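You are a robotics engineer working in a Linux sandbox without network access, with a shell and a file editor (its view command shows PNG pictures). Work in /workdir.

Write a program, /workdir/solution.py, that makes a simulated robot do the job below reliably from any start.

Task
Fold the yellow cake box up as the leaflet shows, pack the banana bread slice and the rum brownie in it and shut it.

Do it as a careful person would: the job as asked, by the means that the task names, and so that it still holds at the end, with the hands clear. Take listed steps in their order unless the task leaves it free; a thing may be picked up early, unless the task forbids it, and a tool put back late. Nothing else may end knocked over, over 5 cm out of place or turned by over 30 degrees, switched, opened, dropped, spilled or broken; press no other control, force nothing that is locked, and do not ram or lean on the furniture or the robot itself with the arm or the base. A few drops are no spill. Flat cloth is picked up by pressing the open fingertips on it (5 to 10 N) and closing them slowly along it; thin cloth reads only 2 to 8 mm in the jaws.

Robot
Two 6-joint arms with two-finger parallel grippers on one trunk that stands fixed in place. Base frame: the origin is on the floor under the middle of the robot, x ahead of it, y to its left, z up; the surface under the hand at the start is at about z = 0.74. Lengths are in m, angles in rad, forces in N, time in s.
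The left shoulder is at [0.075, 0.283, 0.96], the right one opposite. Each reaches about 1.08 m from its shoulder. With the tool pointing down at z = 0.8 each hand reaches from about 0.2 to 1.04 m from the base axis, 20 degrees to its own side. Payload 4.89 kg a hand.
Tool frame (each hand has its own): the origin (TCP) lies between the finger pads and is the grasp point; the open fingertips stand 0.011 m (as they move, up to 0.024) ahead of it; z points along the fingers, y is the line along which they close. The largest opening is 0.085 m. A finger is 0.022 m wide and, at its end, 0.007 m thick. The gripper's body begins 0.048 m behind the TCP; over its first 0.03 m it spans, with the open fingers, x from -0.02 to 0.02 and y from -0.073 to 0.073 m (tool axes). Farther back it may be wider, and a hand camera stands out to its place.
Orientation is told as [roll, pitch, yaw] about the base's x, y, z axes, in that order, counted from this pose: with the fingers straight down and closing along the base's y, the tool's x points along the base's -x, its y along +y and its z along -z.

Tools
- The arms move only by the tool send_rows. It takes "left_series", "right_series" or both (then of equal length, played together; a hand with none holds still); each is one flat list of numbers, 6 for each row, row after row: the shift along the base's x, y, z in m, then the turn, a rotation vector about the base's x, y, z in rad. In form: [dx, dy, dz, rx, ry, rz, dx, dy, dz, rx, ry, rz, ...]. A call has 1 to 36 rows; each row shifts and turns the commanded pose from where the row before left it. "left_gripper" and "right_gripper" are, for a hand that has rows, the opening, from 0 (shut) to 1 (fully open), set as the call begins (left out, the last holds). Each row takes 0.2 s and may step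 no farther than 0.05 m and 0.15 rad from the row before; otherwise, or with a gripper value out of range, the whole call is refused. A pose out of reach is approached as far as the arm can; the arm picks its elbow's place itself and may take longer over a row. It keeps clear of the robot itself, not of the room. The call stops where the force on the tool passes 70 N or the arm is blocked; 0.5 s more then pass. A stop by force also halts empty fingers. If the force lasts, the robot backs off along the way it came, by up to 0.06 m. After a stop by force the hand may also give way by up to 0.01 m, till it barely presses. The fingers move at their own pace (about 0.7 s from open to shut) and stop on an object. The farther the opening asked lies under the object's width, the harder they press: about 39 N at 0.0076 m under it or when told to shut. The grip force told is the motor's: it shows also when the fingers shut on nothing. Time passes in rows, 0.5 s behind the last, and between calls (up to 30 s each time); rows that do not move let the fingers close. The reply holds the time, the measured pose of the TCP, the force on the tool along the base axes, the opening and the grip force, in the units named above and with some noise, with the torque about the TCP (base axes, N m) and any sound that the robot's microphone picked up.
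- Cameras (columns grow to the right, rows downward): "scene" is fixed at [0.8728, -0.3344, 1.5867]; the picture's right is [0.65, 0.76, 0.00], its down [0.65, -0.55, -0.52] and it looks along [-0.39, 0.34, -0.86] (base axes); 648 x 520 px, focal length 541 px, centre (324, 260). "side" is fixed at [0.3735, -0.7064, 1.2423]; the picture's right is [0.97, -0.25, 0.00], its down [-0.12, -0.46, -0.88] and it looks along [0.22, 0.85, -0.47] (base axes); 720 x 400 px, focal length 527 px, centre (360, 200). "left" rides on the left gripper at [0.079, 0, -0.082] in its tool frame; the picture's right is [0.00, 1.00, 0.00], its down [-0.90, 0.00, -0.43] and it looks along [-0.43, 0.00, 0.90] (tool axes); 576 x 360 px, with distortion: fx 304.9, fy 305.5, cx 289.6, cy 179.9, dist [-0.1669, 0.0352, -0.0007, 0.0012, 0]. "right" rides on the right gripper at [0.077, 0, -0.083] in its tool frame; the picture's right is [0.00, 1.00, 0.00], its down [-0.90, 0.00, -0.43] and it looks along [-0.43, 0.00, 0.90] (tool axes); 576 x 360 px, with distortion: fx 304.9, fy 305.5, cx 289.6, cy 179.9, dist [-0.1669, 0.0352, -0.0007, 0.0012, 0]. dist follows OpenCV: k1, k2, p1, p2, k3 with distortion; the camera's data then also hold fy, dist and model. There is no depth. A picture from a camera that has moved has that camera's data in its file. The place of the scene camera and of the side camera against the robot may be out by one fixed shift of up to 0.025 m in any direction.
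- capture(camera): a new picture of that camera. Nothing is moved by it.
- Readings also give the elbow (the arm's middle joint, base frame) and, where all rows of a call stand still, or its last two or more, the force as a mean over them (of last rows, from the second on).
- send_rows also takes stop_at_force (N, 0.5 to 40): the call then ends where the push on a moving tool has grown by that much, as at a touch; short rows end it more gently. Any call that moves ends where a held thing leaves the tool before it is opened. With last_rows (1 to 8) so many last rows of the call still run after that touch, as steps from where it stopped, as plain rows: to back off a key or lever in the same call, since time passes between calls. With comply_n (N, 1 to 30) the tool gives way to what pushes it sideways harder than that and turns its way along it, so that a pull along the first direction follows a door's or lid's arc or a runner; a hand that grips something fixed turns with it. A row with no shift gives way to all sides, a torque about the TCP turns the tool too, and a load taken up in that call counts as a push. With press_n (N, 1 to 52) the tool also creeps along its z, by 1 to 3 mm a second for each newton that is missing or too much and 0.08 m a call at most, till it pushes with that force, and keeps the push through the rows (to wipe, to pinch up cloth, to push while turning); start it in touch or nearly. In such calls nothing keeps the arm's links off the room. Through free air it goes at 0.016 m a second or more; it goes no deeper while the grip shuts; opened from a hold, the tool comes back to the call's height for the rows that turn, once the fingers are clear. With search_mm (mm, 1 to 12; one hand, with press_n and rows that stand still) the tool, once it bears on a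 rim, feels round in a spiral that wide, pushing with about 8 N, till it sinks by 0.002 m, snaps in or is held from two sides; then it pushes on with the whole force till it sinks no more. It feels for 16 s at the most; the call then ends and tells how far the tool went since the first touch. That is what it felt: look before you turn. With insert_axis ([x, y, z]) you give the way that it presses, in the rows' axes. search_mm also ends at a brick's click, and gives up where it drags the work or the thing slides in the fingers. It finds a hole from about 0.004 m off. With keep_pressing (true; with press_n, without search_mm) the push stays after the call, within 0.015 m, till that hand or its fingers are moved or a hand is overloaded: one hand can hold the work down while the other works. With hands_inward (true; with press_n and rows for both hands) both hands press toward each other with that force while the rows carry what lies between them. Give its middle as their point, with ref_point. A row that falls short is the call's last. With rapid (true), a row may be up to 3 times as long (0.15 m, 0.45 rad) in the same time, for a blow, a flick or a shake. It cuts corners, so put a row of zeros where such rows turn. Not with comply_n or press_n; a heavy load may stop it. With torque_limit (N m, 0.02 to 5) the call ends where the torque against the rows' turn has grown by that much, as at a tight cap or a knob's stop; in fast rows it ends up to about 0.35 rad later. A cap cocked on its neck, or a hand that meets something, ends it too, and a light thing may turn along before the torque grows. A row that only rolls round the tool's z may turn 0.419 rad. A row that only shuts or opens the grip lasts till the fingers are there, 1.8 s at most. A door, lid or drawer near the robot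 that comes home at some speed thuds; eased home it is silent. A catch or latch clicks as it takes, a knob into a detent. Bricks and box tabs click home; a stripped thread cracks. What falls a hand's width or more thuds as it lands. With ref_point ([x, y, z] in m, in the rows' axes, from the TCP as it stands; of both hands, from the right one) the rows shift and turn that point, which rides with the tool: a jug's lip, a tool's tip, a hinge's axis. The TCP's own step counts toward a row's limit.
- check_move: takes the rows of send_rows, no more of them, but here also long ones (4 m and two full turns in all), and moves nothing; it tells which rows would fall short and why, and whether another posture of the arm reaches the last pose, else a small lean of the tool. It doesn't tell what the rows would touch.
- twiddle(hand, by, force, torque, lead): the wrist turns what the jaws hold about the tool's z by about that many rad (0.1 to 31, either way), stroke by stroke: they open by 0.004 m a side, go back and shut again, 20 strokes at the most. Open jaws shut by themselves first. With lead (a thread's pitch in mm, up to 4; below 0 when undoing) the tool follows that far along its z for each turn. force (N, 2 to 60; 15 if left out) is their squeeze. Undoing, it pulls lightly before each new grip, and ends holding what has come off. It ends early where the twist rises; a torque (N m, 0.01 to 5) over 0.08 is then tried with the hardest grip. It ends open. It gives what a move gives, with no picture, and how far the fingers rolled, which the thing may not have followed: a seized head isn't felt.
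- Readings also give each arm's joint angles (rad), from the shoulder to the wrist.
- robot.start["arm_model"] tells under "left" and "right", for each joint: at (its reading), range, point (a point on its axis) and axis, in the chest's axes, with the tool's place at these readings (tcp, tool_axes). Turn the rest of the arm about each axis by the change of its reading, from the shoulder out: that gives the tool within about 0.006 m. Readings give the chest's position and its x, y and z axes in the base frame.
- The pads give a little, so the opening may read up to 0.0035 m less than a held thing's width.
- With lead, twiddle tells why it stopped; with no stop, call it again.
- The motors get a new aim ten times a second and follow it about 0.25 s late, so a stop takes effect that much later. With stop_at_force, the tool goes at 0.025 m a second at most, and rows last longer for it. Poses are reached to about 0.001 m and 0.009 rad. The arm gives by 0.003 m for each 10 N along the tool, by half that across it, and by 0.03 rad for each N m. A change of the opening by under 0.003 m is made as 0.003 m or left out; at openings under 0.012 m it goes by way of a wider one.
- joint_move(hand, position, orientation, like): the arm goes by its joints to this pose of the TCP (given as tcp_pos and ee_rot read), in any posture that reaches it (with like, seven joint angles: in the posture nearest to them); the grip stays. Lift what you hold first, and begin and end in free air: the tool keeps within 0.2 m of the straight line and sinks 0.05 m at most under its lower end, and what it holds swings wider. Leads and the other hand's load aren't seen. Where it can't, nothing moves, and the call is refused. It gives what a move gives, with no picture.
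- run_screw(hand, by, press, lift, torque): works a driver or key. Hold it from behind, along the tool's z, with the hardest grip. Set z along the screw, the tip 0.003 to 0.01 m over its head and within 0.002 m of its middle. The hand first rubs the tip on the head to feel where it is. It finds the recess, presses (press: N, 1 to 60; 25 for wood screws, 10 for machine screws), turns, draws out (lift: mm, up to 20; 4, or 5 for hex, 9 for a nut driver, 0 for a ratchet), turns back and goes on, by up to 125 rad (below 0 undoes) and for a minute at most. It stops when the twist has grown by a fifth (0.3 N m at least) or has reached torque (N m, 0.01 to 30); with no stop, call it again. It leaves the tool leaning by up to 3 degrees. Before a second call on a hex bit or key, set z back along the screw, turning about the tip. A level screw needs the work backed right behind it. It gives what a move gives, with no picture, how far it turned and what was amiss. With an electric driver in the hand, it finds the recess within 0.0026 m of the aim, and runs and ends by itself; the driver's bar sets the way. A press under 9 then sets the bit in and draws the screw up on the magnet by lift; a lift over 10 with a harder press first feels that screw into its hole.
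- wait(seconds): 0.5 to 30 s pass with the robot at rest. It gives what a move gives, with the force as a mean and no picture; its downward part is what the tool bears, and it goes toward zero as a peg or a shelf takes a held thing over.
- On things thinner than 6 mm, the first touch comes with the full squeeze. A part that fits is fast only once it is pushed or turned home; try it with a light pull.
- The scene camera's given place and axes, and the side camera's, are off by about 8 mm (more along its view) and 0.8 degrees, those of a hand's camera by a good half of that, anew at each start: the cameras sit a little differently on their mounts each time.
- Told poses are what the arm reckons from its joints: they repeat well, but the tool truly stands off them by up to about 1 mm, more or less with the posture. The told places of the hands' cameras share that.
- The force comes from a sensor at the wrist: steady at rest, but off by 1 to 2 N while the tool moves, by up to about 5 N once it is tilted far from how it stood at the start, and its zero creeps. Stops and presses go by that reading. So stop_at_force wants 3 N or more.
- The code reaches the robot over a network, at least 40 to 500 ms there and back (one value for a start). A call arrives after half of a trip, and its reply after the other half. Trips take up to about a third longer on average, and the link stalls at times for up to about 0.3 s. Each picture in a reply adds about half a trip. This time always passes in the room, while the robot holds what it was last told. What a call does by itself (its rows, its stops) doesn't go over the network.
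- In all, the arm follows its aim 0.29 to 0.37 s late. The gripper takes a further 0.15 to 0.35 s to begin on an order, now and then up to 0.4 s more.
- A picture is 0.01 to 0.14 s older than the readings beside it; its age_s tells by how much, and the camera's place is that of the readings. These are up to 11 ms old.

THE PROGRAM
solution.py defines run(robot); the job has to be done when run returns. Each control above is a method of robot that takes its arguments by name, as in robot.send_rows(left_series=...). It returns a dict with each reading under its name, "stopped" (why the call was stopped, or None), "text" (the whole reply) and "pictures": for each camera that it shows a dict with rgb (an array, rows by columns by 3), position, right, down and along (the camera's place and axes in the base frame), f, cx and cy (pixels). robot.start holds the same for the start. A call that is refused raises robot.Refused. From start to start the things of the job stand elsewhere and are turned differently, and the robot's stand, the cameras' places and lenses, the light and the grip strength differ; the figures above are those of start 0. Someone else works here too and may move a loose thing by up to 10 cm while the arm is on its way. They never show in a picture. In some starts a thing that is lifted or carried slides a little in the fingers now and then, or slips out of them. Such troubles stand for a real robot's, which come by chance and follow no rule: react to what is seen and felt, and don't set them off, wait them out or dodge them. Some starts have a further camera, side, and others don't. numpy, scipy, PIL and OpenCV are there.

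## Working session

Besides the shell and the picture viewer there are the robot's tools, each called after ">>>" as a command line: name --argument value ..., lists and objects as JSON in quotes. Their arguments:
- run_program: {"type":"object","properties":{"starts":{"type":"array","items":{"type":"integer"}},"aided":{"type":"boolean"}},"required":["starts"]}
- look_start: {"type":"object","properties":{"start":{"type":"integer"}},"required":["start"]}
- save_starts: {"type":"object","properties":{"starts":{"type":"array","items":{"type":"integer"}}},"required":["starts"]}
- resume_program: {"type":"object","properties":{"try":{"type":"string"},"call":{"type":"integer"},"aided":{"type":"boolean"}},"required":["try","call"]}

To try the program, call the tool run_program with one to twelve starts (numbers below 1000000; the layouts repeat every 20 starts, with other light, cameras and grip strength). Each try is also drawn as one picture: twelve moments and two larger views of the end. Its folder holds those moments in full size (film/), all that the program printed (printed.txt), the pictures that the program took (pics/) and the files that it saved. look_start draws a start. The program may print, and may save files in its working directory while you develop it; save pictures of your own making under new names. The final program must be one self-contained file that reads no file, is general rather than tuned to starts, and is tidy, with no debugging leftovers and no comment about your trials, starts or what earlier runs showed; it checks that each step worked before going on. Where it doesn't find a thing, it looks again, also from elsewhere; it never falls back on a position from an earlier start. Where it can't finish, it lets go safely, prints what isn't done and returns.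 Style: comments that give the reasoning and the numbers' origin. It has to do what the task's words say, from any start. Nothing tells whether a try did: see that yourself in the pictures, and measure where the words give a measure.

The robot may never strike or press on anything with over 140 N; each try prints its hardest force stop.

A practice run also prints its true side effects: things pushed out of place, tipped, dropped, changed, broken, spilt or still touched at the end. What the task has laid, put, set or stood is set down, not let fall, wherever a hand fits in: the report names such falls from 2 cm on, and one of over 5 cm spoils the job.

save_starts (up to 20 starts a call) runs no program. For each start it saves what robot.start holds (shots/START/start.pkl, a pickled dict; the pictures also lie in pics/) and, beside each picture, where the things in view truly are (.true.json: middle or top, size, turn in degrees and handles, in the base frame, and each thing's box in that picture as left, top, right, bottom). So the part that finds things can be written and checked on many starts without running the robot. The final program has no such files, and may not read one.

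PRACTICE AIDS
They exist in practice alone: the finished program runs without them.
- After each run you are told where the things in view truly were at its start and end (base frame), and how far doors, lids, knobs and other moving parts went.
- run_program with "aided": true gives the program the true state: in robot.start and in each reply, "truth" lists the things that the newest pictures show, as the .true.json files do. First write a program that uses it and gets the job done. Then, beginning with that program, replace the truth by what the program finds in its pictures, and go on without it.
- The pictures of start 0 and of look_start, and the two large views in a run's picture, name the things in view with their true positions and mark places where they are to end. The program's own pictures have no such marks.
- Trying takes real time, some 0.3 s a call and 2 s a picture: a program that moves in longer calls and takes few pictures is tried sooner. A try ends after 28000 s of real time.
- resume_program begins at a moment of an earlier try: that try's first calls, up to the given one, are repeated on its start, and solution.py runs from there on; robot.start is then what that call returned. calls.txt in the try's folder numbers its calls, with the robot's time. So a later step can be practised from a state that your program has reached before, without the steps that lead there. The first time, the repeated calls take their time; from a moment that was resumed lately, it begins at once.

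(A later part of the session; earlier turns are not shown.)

View /workdir/v/a.png

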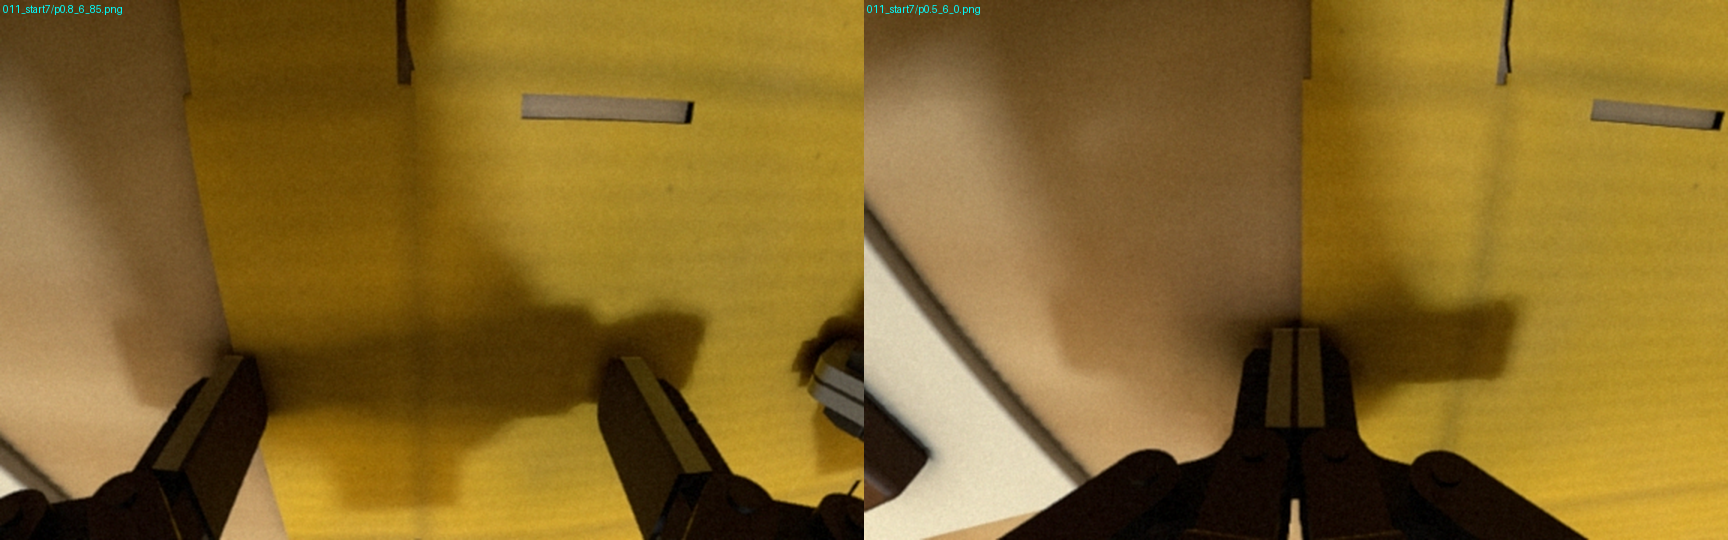

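```bash
cd /workdir && ls && cat dev/lib1.py && ls dev runs
```

```text
dev
lay.py
mont.py
pics
rect.py
runs
shots
solution.py
start0
tab.py
tab2.py
v
import numpy as np, cv2, pickle, json
from scipy.spatial.transform import Rotation as Rot
np.set_printoptions(precision=1, suppress=True, linewidth=180)
R0 = np.diag([-1.0, 1.0, -1.0])
D=np.radians
def rpy(r,p,y): return Rot.from_euler('xyz',[r,p,y]).as_matrix() @ R0
def rv(v): return Rot.from_rotvec(v).as_matrix()
def Rz(a): return rv([0,0,D(a)])
def Ry(a): return rv([0,D(a),0])
def Rx(a): return rv([D(a),0,0])
def cs(a): return np.cos(D(a)),np.sin(D(a))
V=lambda *a: np.array(a,float)
H=('left','right')
def ztip(w): return 24-56.85+np.sqrt(57.15**2-(w/2-5.9)**2)
def P(point,R,off):
    "box-frame pose (mm) that puts tool point off at point"
    return V(*point)-R@V(*off),R
class Bot:
    def __init__(s, robot):
        s.r=robot; s.last=robot.start; s.n=0; s.quiet=False
        s.cmd={h:s.pose(h) for h in H}; s.F0={h:np.zeros(3) for h in H}
        s.c=V(0,0,740); s.B=np.eye(3)
    def pose(s,h): return np.array(s.last[h+'_tcp_pos'],float)*1000, rpy(*s.last[h+'_ee_rot'])
    def force(s,h): return s.B.T@np.array(s.last.get(h+'_mean force',s.last[h+'_ft_force']),float)
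    def W(s,q): return s.c+s.B@q[0], s.B@q[1]
    def here(s,h):
        p,R=s.pose(h); return s.B.T@(p-s.c), s.B.T@R
    def tip(s,h,off=None):
        p,R=s.here(h); return p+R@V(*(off or (0,0,ztip(s.last[h+'_opening']*1000))))
    def line(s,a,b,step,turn,n=None):
        w=Rot.from_matrix(b[1]@a[1].T).as_rotvec()
        if n is None: n=max(1,int(np.ceil(max(np.linalg.norm(b[0]-a[0])/step,np.linalg.norm(w)/D(turn))-1e-9)))
        return [(a[0]+(b[0]-a[0])*k/n, rv(w*k/n)@a[1]) for k in range(1,n+1)]
    def go(s,step=40,turn=8,grip=None,tag='',hold=0,kw={},**t):
        t={h:[s.W(q) for q in (v if isinstance(v,list) else [v])] for h,v in t.items()}
        for h in t:
            if np.linalg.norm(s.pose(h)[0]-s.cmd[h][0])<1.3 and np.linalg.norm(s.force(h))<3.5: s.cmd[h]=s.pose(h)
        m=max(len(v) for v in t.values()); paths={h:[] for h in t}; cur=dict(s.cmd)
        for k in range(m):
            tg={h:v[min(k,len(v)-1)] for h,v in t.items()}
            n=max(len(s.line(cur[h],tg[h],step,turn)) for h in t)
            for h in t: paths[h]+=s.line(cur[h],tg[h],step,turn,n=n); cur[h]=tg[h]
        for h in t: paths[h]+=[paths[h][-1]]*hold
        n=max(len(v) for v in paths.values())
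        for i in range(0,n,36):
            a={}; new={}
            for h,v in paths.items():
                p,R=s.cmd[h]; rows=[]
                for q,Q in v[i:i+36]:
                    rows+=list((q-p)/1000)+list(Rot.from_matrix(Q@R.T).as_rotvec()); p,R=q,Q
                a[h+'_series']=[float(x) for x in rows]; new[h]=(p,R)
                if grip and h in grip and i==0: a[h+'_gripper']=float(np.clip(grip[h]/85,0,1))
            s.last=s.r.send_rows(**a,**kw); s.n+=1
            s.cmd.update(new)
            if s.last['stopped'] or i+36>=n: s.show(tag,list(paths))
            if s.last['stopped']:
                for h in paths: s.cmd[h]=s.pose(h)
                return False
        return True
    def show(s,tag,hs):
        L=s.last
        snd=[ln for ln in L['text'].split('\n') if ln.split(':')[0] not in L and ln.strip() or 'sound' in ln or 'heard' in ln]
        if not tag and not L['stopped'] and not snd: return
        f=lambda v,d=1:'('+' '.join(f'{x:.{d}f}' for x in v)+')'
        o=f"[{s.n}] {tag}"
        for h in hs:
            p,R=s.pose(h)
            o+=f" {h[0]} tip={f(s.tip(h),0)} e={f(s.B.T@(p-s.cmd[h][0]))} F={f(s.force(h))} op={L[h+'_opening']*1000:.0f}/{L[h+'_grip_force']:.0f}"
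        print(o+(f" STOP {L['stopped'][:70]}" if L['stopped'] else '')+' | '+s.angles(),*[x[:100] for x in snd])
    def snap(s,cam,name=None):
        r=s.r.capture(camera=cam); s.n+=1; s.last={**s.last,'truth':r.get('truth',[])}
        p=r['pictures'][cam]
        if name:
            cv2.imwrite(name+'.png',p['rgb'][:,:,::-1]); pickle.dump(p,open(name+'.pkl','wb'))
        return p
    def tr(s,name):
        for t in s.last['truth']:
            if t['name']==name: return t
    def angles(s):
        o=[]
        if not hasattr(s,'seen'): s.seen={}
        for t in s.last.get('truth',[]):
            if 'now' in t:
                k=''.join(w[0] for w in t['name'].split()[3:]).upper()+('d' if t['name'].endswith(' lid') else '')
                if abs(t['now']-s.seen.get(k,0))>0.9: o.append(k+f"={t['now']:.0f}"); s.seen[k]=t['now']
            if t['name']=='yellow cake box':
                q=s.B.T@(V(*t['centre'])*1000-s.c)-[0,0,1.5]; ya=(t['yaw']+90-np.degrees(s.a)+180)%360-180
                if np.abs(q).max()>1.4 or abs(ya)>1 or t['tilt']: o.append(f"box={q.round(0)},{ya:.0f},{t['tilt']}")
        return ' '.join(sorted(o))
    def frame(s):
        T=s.last['truth']; b=[t for t in T if t['name']=='yellow cake box'][0]
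        a=D(b['yaw']+90); c=V(*b['centre'])*1000
        loc={'right side':(0,-86.5),'left side':(0,86.5),'back wall':(71.6,0),'front wall':(-71.5,0)}
        flat={'right back ear':(93.7,-108.8),'left back ear':(93.7,108.8),'right lid wing':(186.1,-99),'left lid wing':(186.1,99),'lid':(183.4,0),'lid flap':(267.7,0),'left side':(0,109.2),'right side':(0,-109.2)}
        A=[(0,0)];Q=[c[:2]]
        for t in T:
            n=t['name'][16:]
            if n in loc: A.append(loc[n]); Q.append(V(*t['pivot'][:2])*1000)
            if n in flat and abs(t['now'])<0.6 and abs(t['centre'][2]-0.7415)<0.0011: A.append(flat[n]); Q.append(V(*t['centre'][:2])*1000)
        if len(A)>3:
            za=np.array(A)@[1,1j]; zb=np.array(Q)@[1,1j]; a=np.angle(np.sum((zb-zb.mean())*np.conj(za-za.mean()))); t=zb.mean()-np.exp(1j*a)*za.mean(); c=V(t.real,t.imag,0)
        s.c=V(c[0],c[1],740); s.B=rv([0,0,a]); s.a=a
        print('frame',s.c,round(np.degrees(a),2))

OUTC=np.diag([1.,-1,-1])   # tool x along the local 'out'
SG={'left':1,'right':-1}
def hold_pose(h,x,y,z,lean=25,head=None):
    F=Rz(90*SG[h] if head is None else head)
    return P((x,y,z),F@Ry(lean)@OUTC,(11,0,24))
def hold(b,h,x,y,lean=25,head=None,depth=8):
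    b.go(**{h:[hold_pose(h,x,y,90,lean,head),hold_pose(h,x,y,12,lean,head)]},grip={h:0})
    b.go(**{h:hold_pose(h,x,y,3-depth,lean,head)},step=3,hold=3,tag='hold')
def raise_path(head,hinge,L,w,at,end,lead=1,over=3.5,lift=6,z0=0.3,amax=20,hend=11):
    F=Rz(head); O=V(*hinge); zt=ztip(w); s=w/2+3.3
    A=(-11,-lead*s,zt); Bf=(-11,lead*s,zt)
    ori=lambda al,ro,ya:F@Ry(al)@Rx(lead*ro)@Rz(lead*ya)@OUTC
    pt=lambda o,a,z:O+F@V(o,a,z)
    yaw=np.degrees(np.arcsin((over+1)/(2*s))); roll=np.degrees(np.arcsin(lift/(2*s)))
    a,bb=at+lead*s,at-lead*s
    near=P(pt(L+3,a,z0),ori(0,0,yaw),A)
    push=P(pt(L-over,a,z0),ori(0,0,yaw),A)
    up=P(pt(L-over-0.3,a,z0+lift),ori(0,roll,yaw),A)
    both=P(pt(L-over-0.3,a,z0+lift),ori(0,roll,0),A)
    swap=P(pt(L-over-0.3,bb,z0),ori(0,roll,-yaw*0.8),Bf)
    arc=[]
    t0=np.degrees(np.arcsin((lift-1)/L))
    for th in np.r_[np.arange(t0+2,30,3),np.arange(31,end,5),end]:
        c,sn=cs(th); k=np.clip((th-t0)/20,0,1)
        h=np.interp(th+amax,[55,85],[lift-1,hend]); ov=np.interp(th,[15,45],[over,0])
        al=min(amax,np.degrees(np.arcsin(np.clip((L*sn-h)/24,0,1))))*np.interp(th,[90,110],[1,0.3])
        C=V((L-ov)*c+1.5*sn,1.5+(L-ov)*sn-1.5*c)
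        f=V(*cs(max(90-al,th)))
        q=C-h*f
        arc.append(P(pt(q[0],bb,max(q[1],z0)),ori(al,roll*(1-k),-yaw*0.8*(1-np.clip((th-t0-10)/15,0,1))),Bf))
    return near,[push],[up],[both,swap],arc
def up(q,dz): return q[0]+[0,0,dz],q[1]
def fold_side(b,h,at,end=113):
    sg=SG[h]; w=50
    near,push,lift,swap,arc=raise_path(90*sg,(0,86.5*sg,0),45.5,w,at*-sg,end)
    b.go(**{h:[up(near,100),up(near,10)]},grip={h:w})
    b.go(**{h:near},step=3,hold=3,tag='near')
    b.go(**{h:push},step=2,hold=3,tag='push')
    b.go(**{h:lift},step=1.5,turn=2,hold=3,tag='lift')
    b.go(**{h:swap},step=1.5,turn=2,hold=3,tag='swap')
    for i in range(0,len(arc),5): b.go(**{h:arc[i:i+5]},step=4,turn=4,hold=3,tag='arc')
    return arc
dev:
e1.py
e2.py
e3.py
e4.py
lib0.py
lib1.py

runs:
002_start1
003_start0
004_start0
005_start0
006_start0
007_start0
008_start7
009_start7
010_start7
011_start7
012_start7
```

```bash
cd /workdir && cat lay.py rect.py mont.py && cat dev/e4.py && cat shots/0/pics/*scene.true.json | head -150
```

```text
import json,pickle,numpy as np,cv2
OUT=np.array([(-168,0),(-165,82),(-117,83.5),(-117,88),(-126,89),(-126,120),(-104,130.5),(-68,132),(68,132),(97,130.5),(119,120),(119,89),(122,82),(160,120),(230,120),(243,82),(250,76),(286,66),(286,0)])/1000
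OUT=np.r_[OUT,OUT[::-1]*[1,-1]]
W=np.full((4*400,5*390,3),255,np.uint8)
for i in range(20):
    T={}
    for c in ['scene','right','left','side']:
        for t in json.load(open(f'shots/{i}/pics/000_{c}.true.json'))['things']: T[t['name']]=t
    b=T['yellow cake box']; c=np.array(b['centre'][:2]); a=np.radians(b['yaw']+90)
    R=lambda a:np.array([[np.cos(a),-np.sin(a)],[np.sin(a),np.cos(a)]])
    im=W[(i//5)*400:(i//5+1)*400,(i%5)*390:(i%5+1)*390]
    px=lambda P:np.round(np.c_[195-P[:,1]*420,270-P[:,0]*420]).astype(np.int32)
    cv2.polylines(im,[px(OUT)],True,(0,150,200),1); s=f'{i} yaw {np.degrees(a):.0f}'
    for n in ['white cake board','green cake board','banana bread slice','rum brownie','box leaflet']:
        if n not in T: continue
        t=T[n]; q=np.array([(1,1),(1,-1),(-1,-1),(-1,1)])*np.array(t['size'][:2])/2
        P=(q@R(np.radians(t['yaw'])).T+t['centre'][:2]-c)@R(a)
        cv2.polylines(im,[px(P)],True,(0,0,0),1)
        if 'board' in n:
            D=np.concatenate([np.linspace(P[k],P[(k+1)%4],100) for k in range(4)])
            g=[(abs(D[(abs(D[:,0]-x)<0.012),1]).min()-0.132)*1000 if (abs(D[:,0]-x)<0.012).any() else 999 for x in (-0.06,-0.03,0,0.03,0.06)]
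            s+=f' {n[:5]} {np.round(g).astype(int)}'
    print(s); cv2.putText(im,str(i),(5,20),0,0.7,(0,0,255))
    cv2.line(im,*[tuple(p) for p in px((np.array([[0.25,0.2],[0.25,-0.2]])-c)@R(a))],(200,200,200))
cv2.imwrite('v/a.png',W)
import numpy as np, cv2, pickle
def project(p,P):
    d=np.asarray(P,float)-p['position']
    z=d@p['along']; x=d@p['right']/z; y=d@p['down']/z
    if 'dist' in p:
        k1,k2,p1,p2,k3=p['dist']; r2=x*x+y*y; g=1+k1*r2+k2*r2*r2+k3*r2**3
        x,y=x*g+2*p1*x*y+p2*(r2+2*x*x), y*g+p1*(r2+2*y*y)+2*p2*x*y
    return np.stack([p['f']*x+p['cx'],p.get('fy',p['f'])*y+p['cy']],-1)
def rect(p,c,a,xr,yr,res,z):
    u=np.arange(xr[0],xr[1],res); v=np.arange(yr[1],yr[0],-res)
    U,V=np.meshgrid(u,v)
    P=np.stack([c[0]+U*np.cos(a)-V*np.sin(a),c[1]+U*np.sin(a)+V*np.cos(a),np.full(U.shape,z)],-1)
    m=project(p,P).astype(np.float32)
    return cv2.remap(p['rgb'],m[...,0]-0.5,m[...,1]-0.5,cv2.INTER_CUBIC)
if __name__=='__main__':
    res=0.00025; xr=(-0.18,0.30); yr=(-0.145,0.145)
    ims=[rect(pickle.load(open(f'runs/002_start1/blank{k}.pkl','rb')),[0.363,-0.058],np.radians(10.6),xr,yr,res,0.743) for k in range(4)]
    X=lambda x:int(round((x-xr[0])/res)); Y=lambda y:int(round((yr[1]-y)/res))
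    im=ims[1].copy(); im[:,X(-0.045):]=ims[2][:,X(-0.045):]; im[:,X(0.085):]=ims[3][:,X(0.085):]; im[:,X(0.215):]=ims[0][:,X(0.215):]
    im=np.clip(im*1.4,0,255).astype(np.uint8)
    for x in np.arange(-0.18,0.3,0.02):
        for y in np.arange(-0.14,0.15,0.02): cv2.circle(im,(X(x),Y(y)),1,(0,0,255),-1)
        cv2.putText(im,f'{x*1000:.0f}',(X(x)-10,12),0,0.45,(0,0,255))
    for y in np.arange(-0.14,0.15,0.02): cv2.putText(im,f'{y*1000:.0f}',(2,Y(y)),0,0.45,(0,0,255))
    cv2.imwrite('v/a.png',im[:,:,::-1])
import sys
from PIL import Image, ImageDraw
out,cols,scale=sys.argv[1],int(sys.argv[2]),float(sys.argv[3])
ims=[Image.open(f).convert('RGB') for f in sys.argv[4:]]
ims=[im.resize((int(im.width*scale),int(im.height*scale)),Image.LANCZOS) for im in ims]
w=max(i.width for i in ims);h=max(i.height for i in ims)
W=Image.new('RGB',(w*cols,h*((len(ims)+cols-1)//cols)))
for j,(im,f) in enumerate(zip(ims,sys.argv[4:])):
    ImageDraw.Draw(im).text((3,3),'/'.join(f.split('/')[-2:]),fill=(0,255,255))
    W.paste(im,((j%cols)*w,(j//cols)*h))
W.save(out)
def run(robot):
    b=Bot(robot); b.frame(); b.snap('side')
    b.go(right=P((0,-180,60),R0,(0,0,24)),left=hold_pose('left',0,200,200),grip={'left':0,'right':0})
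    def touch(xy,R,off,z=0):
        b.go(right=P((*xy,z+6),R,off),step=10,hold=1); o=''
        for d in (3,5):
            b.go(right=P((*xy,z-d+2),R,off),step=3,hold=3); o+=f' z={b.tip("right",off)[2]:.2f} F={b.force("right")}'
        b.go(right=P((*xy,z+10),R,off),step=10)
        return o
    print('flat',touch((0,-170),R0,(0,0,24)))
    print('card',touch((0,-60),R0,(0,0,24),3))
    print('flap',touch((0,-120),R0,(0,0,24),3))
    for a in (8,16,30,45): print('y',a,touch((-40,-170),Rx(a)@R0,(0,-6.5,24)))
    for a in (8,16,30,45): print('x',a,touch((-40,-170),Ry(-a)@R0,(11,0,24)))
    b.go(right=P((-40,-180,60),R0,(0,0,24)),grip={'right':50},hold=3)
    print('open flat',touch((-40,-180),R0,(0,0,ztip(50))))
    for a in (8,20): print('open y',a,touch((-40,-210),Rx(a)@R0,(0,-31.5,ztip(50))))
{"time_s": 0.0, "things": [{"name": "yellow cake box", "centre": [0.49, 0.001, 0.741], "size": [0.173, 0.143, 0.003], "yaw": -91.0, "tilt": 0, "foot_top_z": [0.74, 0.743], "box": [275, 206, 399, 310]}, {"name": "banana bread slice", "centre": [0.57, 0.23, 0.757], "size": [0.09, 0.05, 0.018], "yaw": 39.0, "tilt": 0, "foot_top_z": [0.748, 0.766], "box": [432, 195, 483, 227]}, {"name": "yellow cake box inside", "top": [0.491, 0.001, 0.743], "size": [0.146, 0.106], "yaw": -91.0}, {"name": "rum brownie", "centre": [0.587, -0.26, 0.758], "size": [0.052, 0.05, 0.02], "yaw": -175.0, "tilt": 0, "foot_top_z": [0.748, 0.768], "box": [230, 360, 274, 405]}, {"name": "white cake board", "centre": [0.587, -0.26, 0.744], "size": [0.14, 0.12, 0.008], "yaw": -179.0, "tilt": 0, "foot_top_z": [0.74, 0.748], "box": [197, 331, 310, 445]}, {"name": "yellow cake box right side", "centre": [0.488, -0.108, 0.741], "moves": "turns", "axis": [-1.0, 0.01, 0.0], "pivot": [0.489, -0.085, 0.741], "now": 0.0, "shut_open":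 [90.0, 0.0], "box": [257, 256, 324, 324]}, {"name": "green cake board", "centre": [0.57, 0.23, 0.744], "size": [0.14, 0.12, 0.008], "yaw": 43.0, "tilt": 0, "foot_top_z": [0.74, 0.748], "box": [418, 186, 495, 246]}, {"name": "yellow cake box right back ear", "centre": [0.582, -0.109, 0.741], "handles": [[0.601, -0.105, 0.741]], "moves": "turns", "axis": [-0.01, -1.0, 0.0], "pivot": [0.556, -0.109, 0.741], "now": 0.0, "shut_open": [90.0, 0.0], "box": [305, 310, 343, 342]}, {"name": "yellow cake box right front ear", "centre": [0.392, -0.106, 0.741], "handles": [[0.369, -0.102, 0.741]], "moves": "turns", "axis": [0.01, 1.0, 0.0], "pivot": [0.42, -0.108, 0.741], "now": -0.0, "shut_open": [90.0, 0.0], "box": [244, 236, 275, 269]}, {"name": "yellow cake box right lid wing", "centre": [0.674, -0.1, 0.741], "handles": [[0.685, -0.112, 0.741]], "moves": "turns", "axis": [-1.0, 0.01, 0.0], "pivot": [0.672, -0.083, 0.741], "now": 0.0, "shut_open": [90.0, 0.0], "box": [343, 329, 396, 391]}, {"name": "green pop stick", "centre": [0.798, 0.66, 0.8], "size": [0.019, 0.019, 0.101], "yaw": -90.0, "tilt": 0, "foot_top_z": [0.75, 0.851]}, {"name": "yellow cake box left lid wing", "centre": [0.677, 0.098, 0.741], "handles": [[0.687, 0.11, 0.741]], "moves": "turns", "axis": [1.0, -0.01, 0.0], "pivot": [0.674, 0.081, 0.741], "now": 0.0, "shut_open": [90.0, 0.0], "box": [418, 272, 476, 322]}, {"name": "yellow cake box left back ear", "centre": [0.585, 0.109, 0.741], "handles": [[0.603, 0.1, 0.741]], "moves": "turns", "axis": [-0.01, -1.0, 0.0], "pivot": [0.559, 0.11, 0.741], "now": 0.0, "shut_open": [90.0, 0.0], "box": [399, 241, 431, 272]}, {"name": "yellow cake box back wall", "centre": [0.584, 0.0, 0.741], "moves": "turns", "axis": [-0.01, -1.0, 0.0], "pivot": [0.561, 0.001, 0.741], "now":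 -0.0, "shut_open": [90.0, 0.0], "box": [326, 255, 417, 329]}, {"name": "yellow cake box front wall", "centre": [0.395, 0.002, 0.741], "moves": "turns", "axis": [0.01, 1.0, 0.0], "pivot": [0.418, 0.002, 0.741], "now": -0.0, "shut_open": [90.0, 0.0], "box": [260, 191, 348, 255]}, {"name": "yellow cake box wall top", "centre": [0.369, 0.003, 0.741], "moves": "turns", "axis": [0.01, 1.0, 0.0], "pivot": [0.373, 0.003, 0.741], "now": -0.0, "shut_open": [90.0, 0.0], "box": [260, 190, 331, 238]}]}
```

View /workdir/start0/pics/000_scene.png

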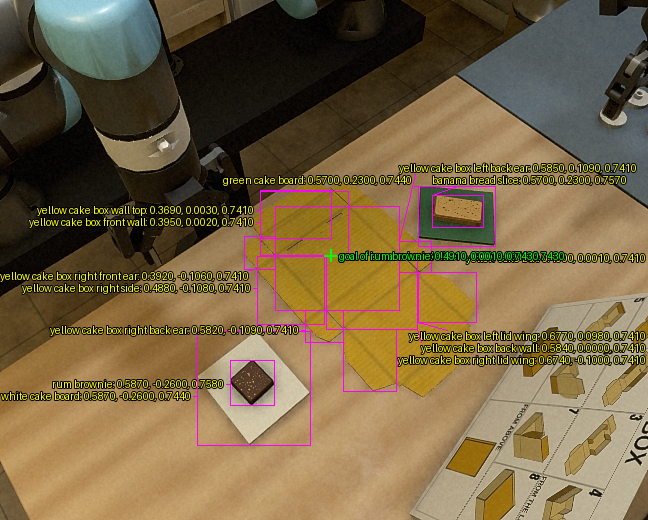

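```bash
cd /workdir && python lay.py && ls runs/002_start1 && ls v
```

```text
0 yaw -1 white [999 999 999  69  68] green [999 999  64  34   7]
1 yaw 11 white [999 999  89  34  40] green [999 999 999  98  61]
2 yaw 17 white [ 87  59  46  70 103] green [999 168 144 121 100]
3 yaw 4 white [999  90  60  30   0] green [999 999 171 157 143]
4 yaw 26 white [ 56  40  32  73 130] green [999 999 999  99  51]
5 yaw -9 white [999 999 999 128 118] green [60 39 20 10 44]
6 yaw 30 white [117 111 166 999 999] green [999 999 999 999 999]
7 yaw 3 white [122 108  95  82  73] green [999 999 999  93  84]
8 yaw -6 white [81 19 11 26 41] green [170 188 206 999 999]
9 yaw 18 white [ 75  95 999 999 999] green [999 999 999  67  55]
10 yaw -22 white [999 999 999 136 108] green [ 60  60 999 999 999]
11 yaw 18 white [48 55 65 75 85] green [999 999 999 999 999]
12 yaw -14 white [999  54  28  32  35] green [121 156 999 999 999]
13 yaw 32 white [ 23  40 999 999 999] green [999 999 999 999 999]
14 yaw 3 white [ 10  20  30  39 999] green [999 135 105  73  60]
15 yaw 5 white [21 13  6  2 90] green [999 999  87  83  79]
16 yaw 5 white [13 15 24 32 41] green [999 999  46  38  29]
17 yaw 35 white [999 999 999 999 999] green [999 999 999 999 999]
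18 yaw 32 white [999 999 999 999 999] green [999 999 999 999 999]
19 yaw -17 white [999 999  41  41  40] green [107 117 999 999 999]
blank0.pkl
blank0.png
blank1.pkl
blank1.png
blank2.pkl
blank2.png
blank3.pkl
blank3.png
calls.txt
film
film.png
hand0.pkl
hand0.png
hand1.pkl
hand1.png
hand2.pkl
hand2.png
hand3.pkl
hand3.png
hand4.pkl
hand4.png
hand5.pkl
hand5.png
leaf0.pkl
leaf0.png
leaf1.pkl
leaf1.png
leaf2.pkl
leaf2.png
leaf3.pkl
leaf3.png
leaf4.pkl
leaf4.png
pics
printed.txt
sc.pkl
sc.png
sd.pkl
sd.png
solution.py
a.png
b.png
c.png
leaf0.png
scenes0.png
scenes12.png
scenes18.png
scenes6.png
scenesB.png
```

View /workdir/v/a.png

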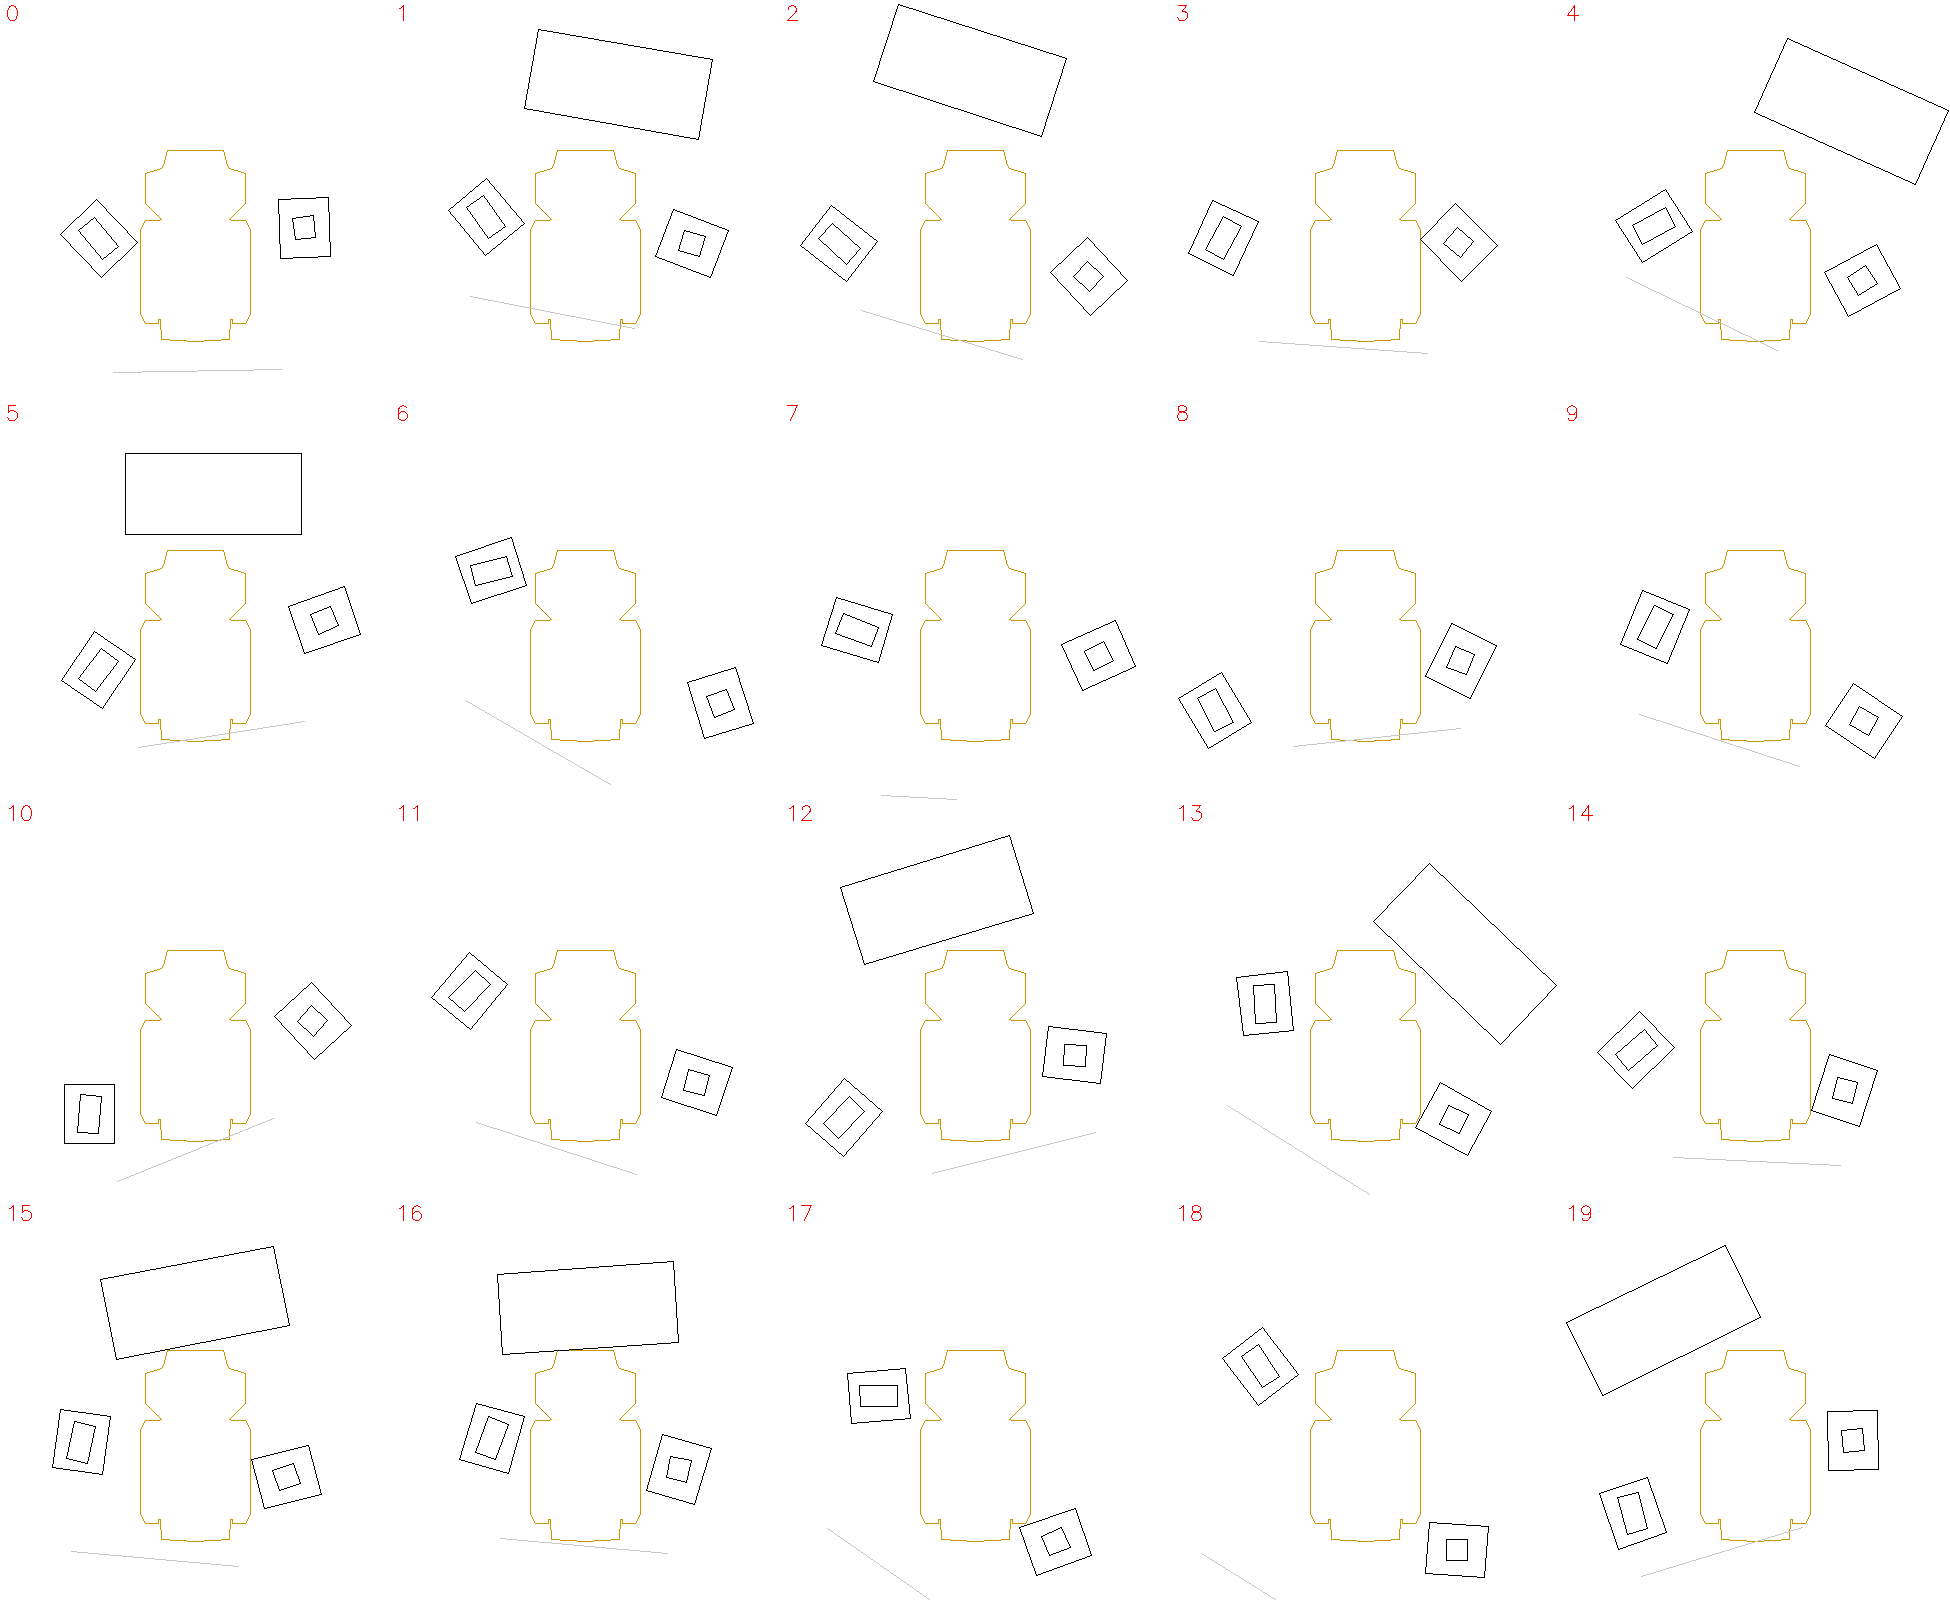

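```bash
cd /workdir && python mont.py v/a.png 2 1.5 runs/002_start1/leaf0.png runs/002_start1/leaf2.png runs/002_start1/hand0.png runs/002_start1/hand2.png && python rect.py && cp v/a.png v/blank.png && python mont.py v/a.png 2 1.5 runs/002_start1/leaf0.png runs/002_start1/leaf2.png runs/002_start1/hand0.png runs/002_start1/hand2.png
```

```text
(no output)
```

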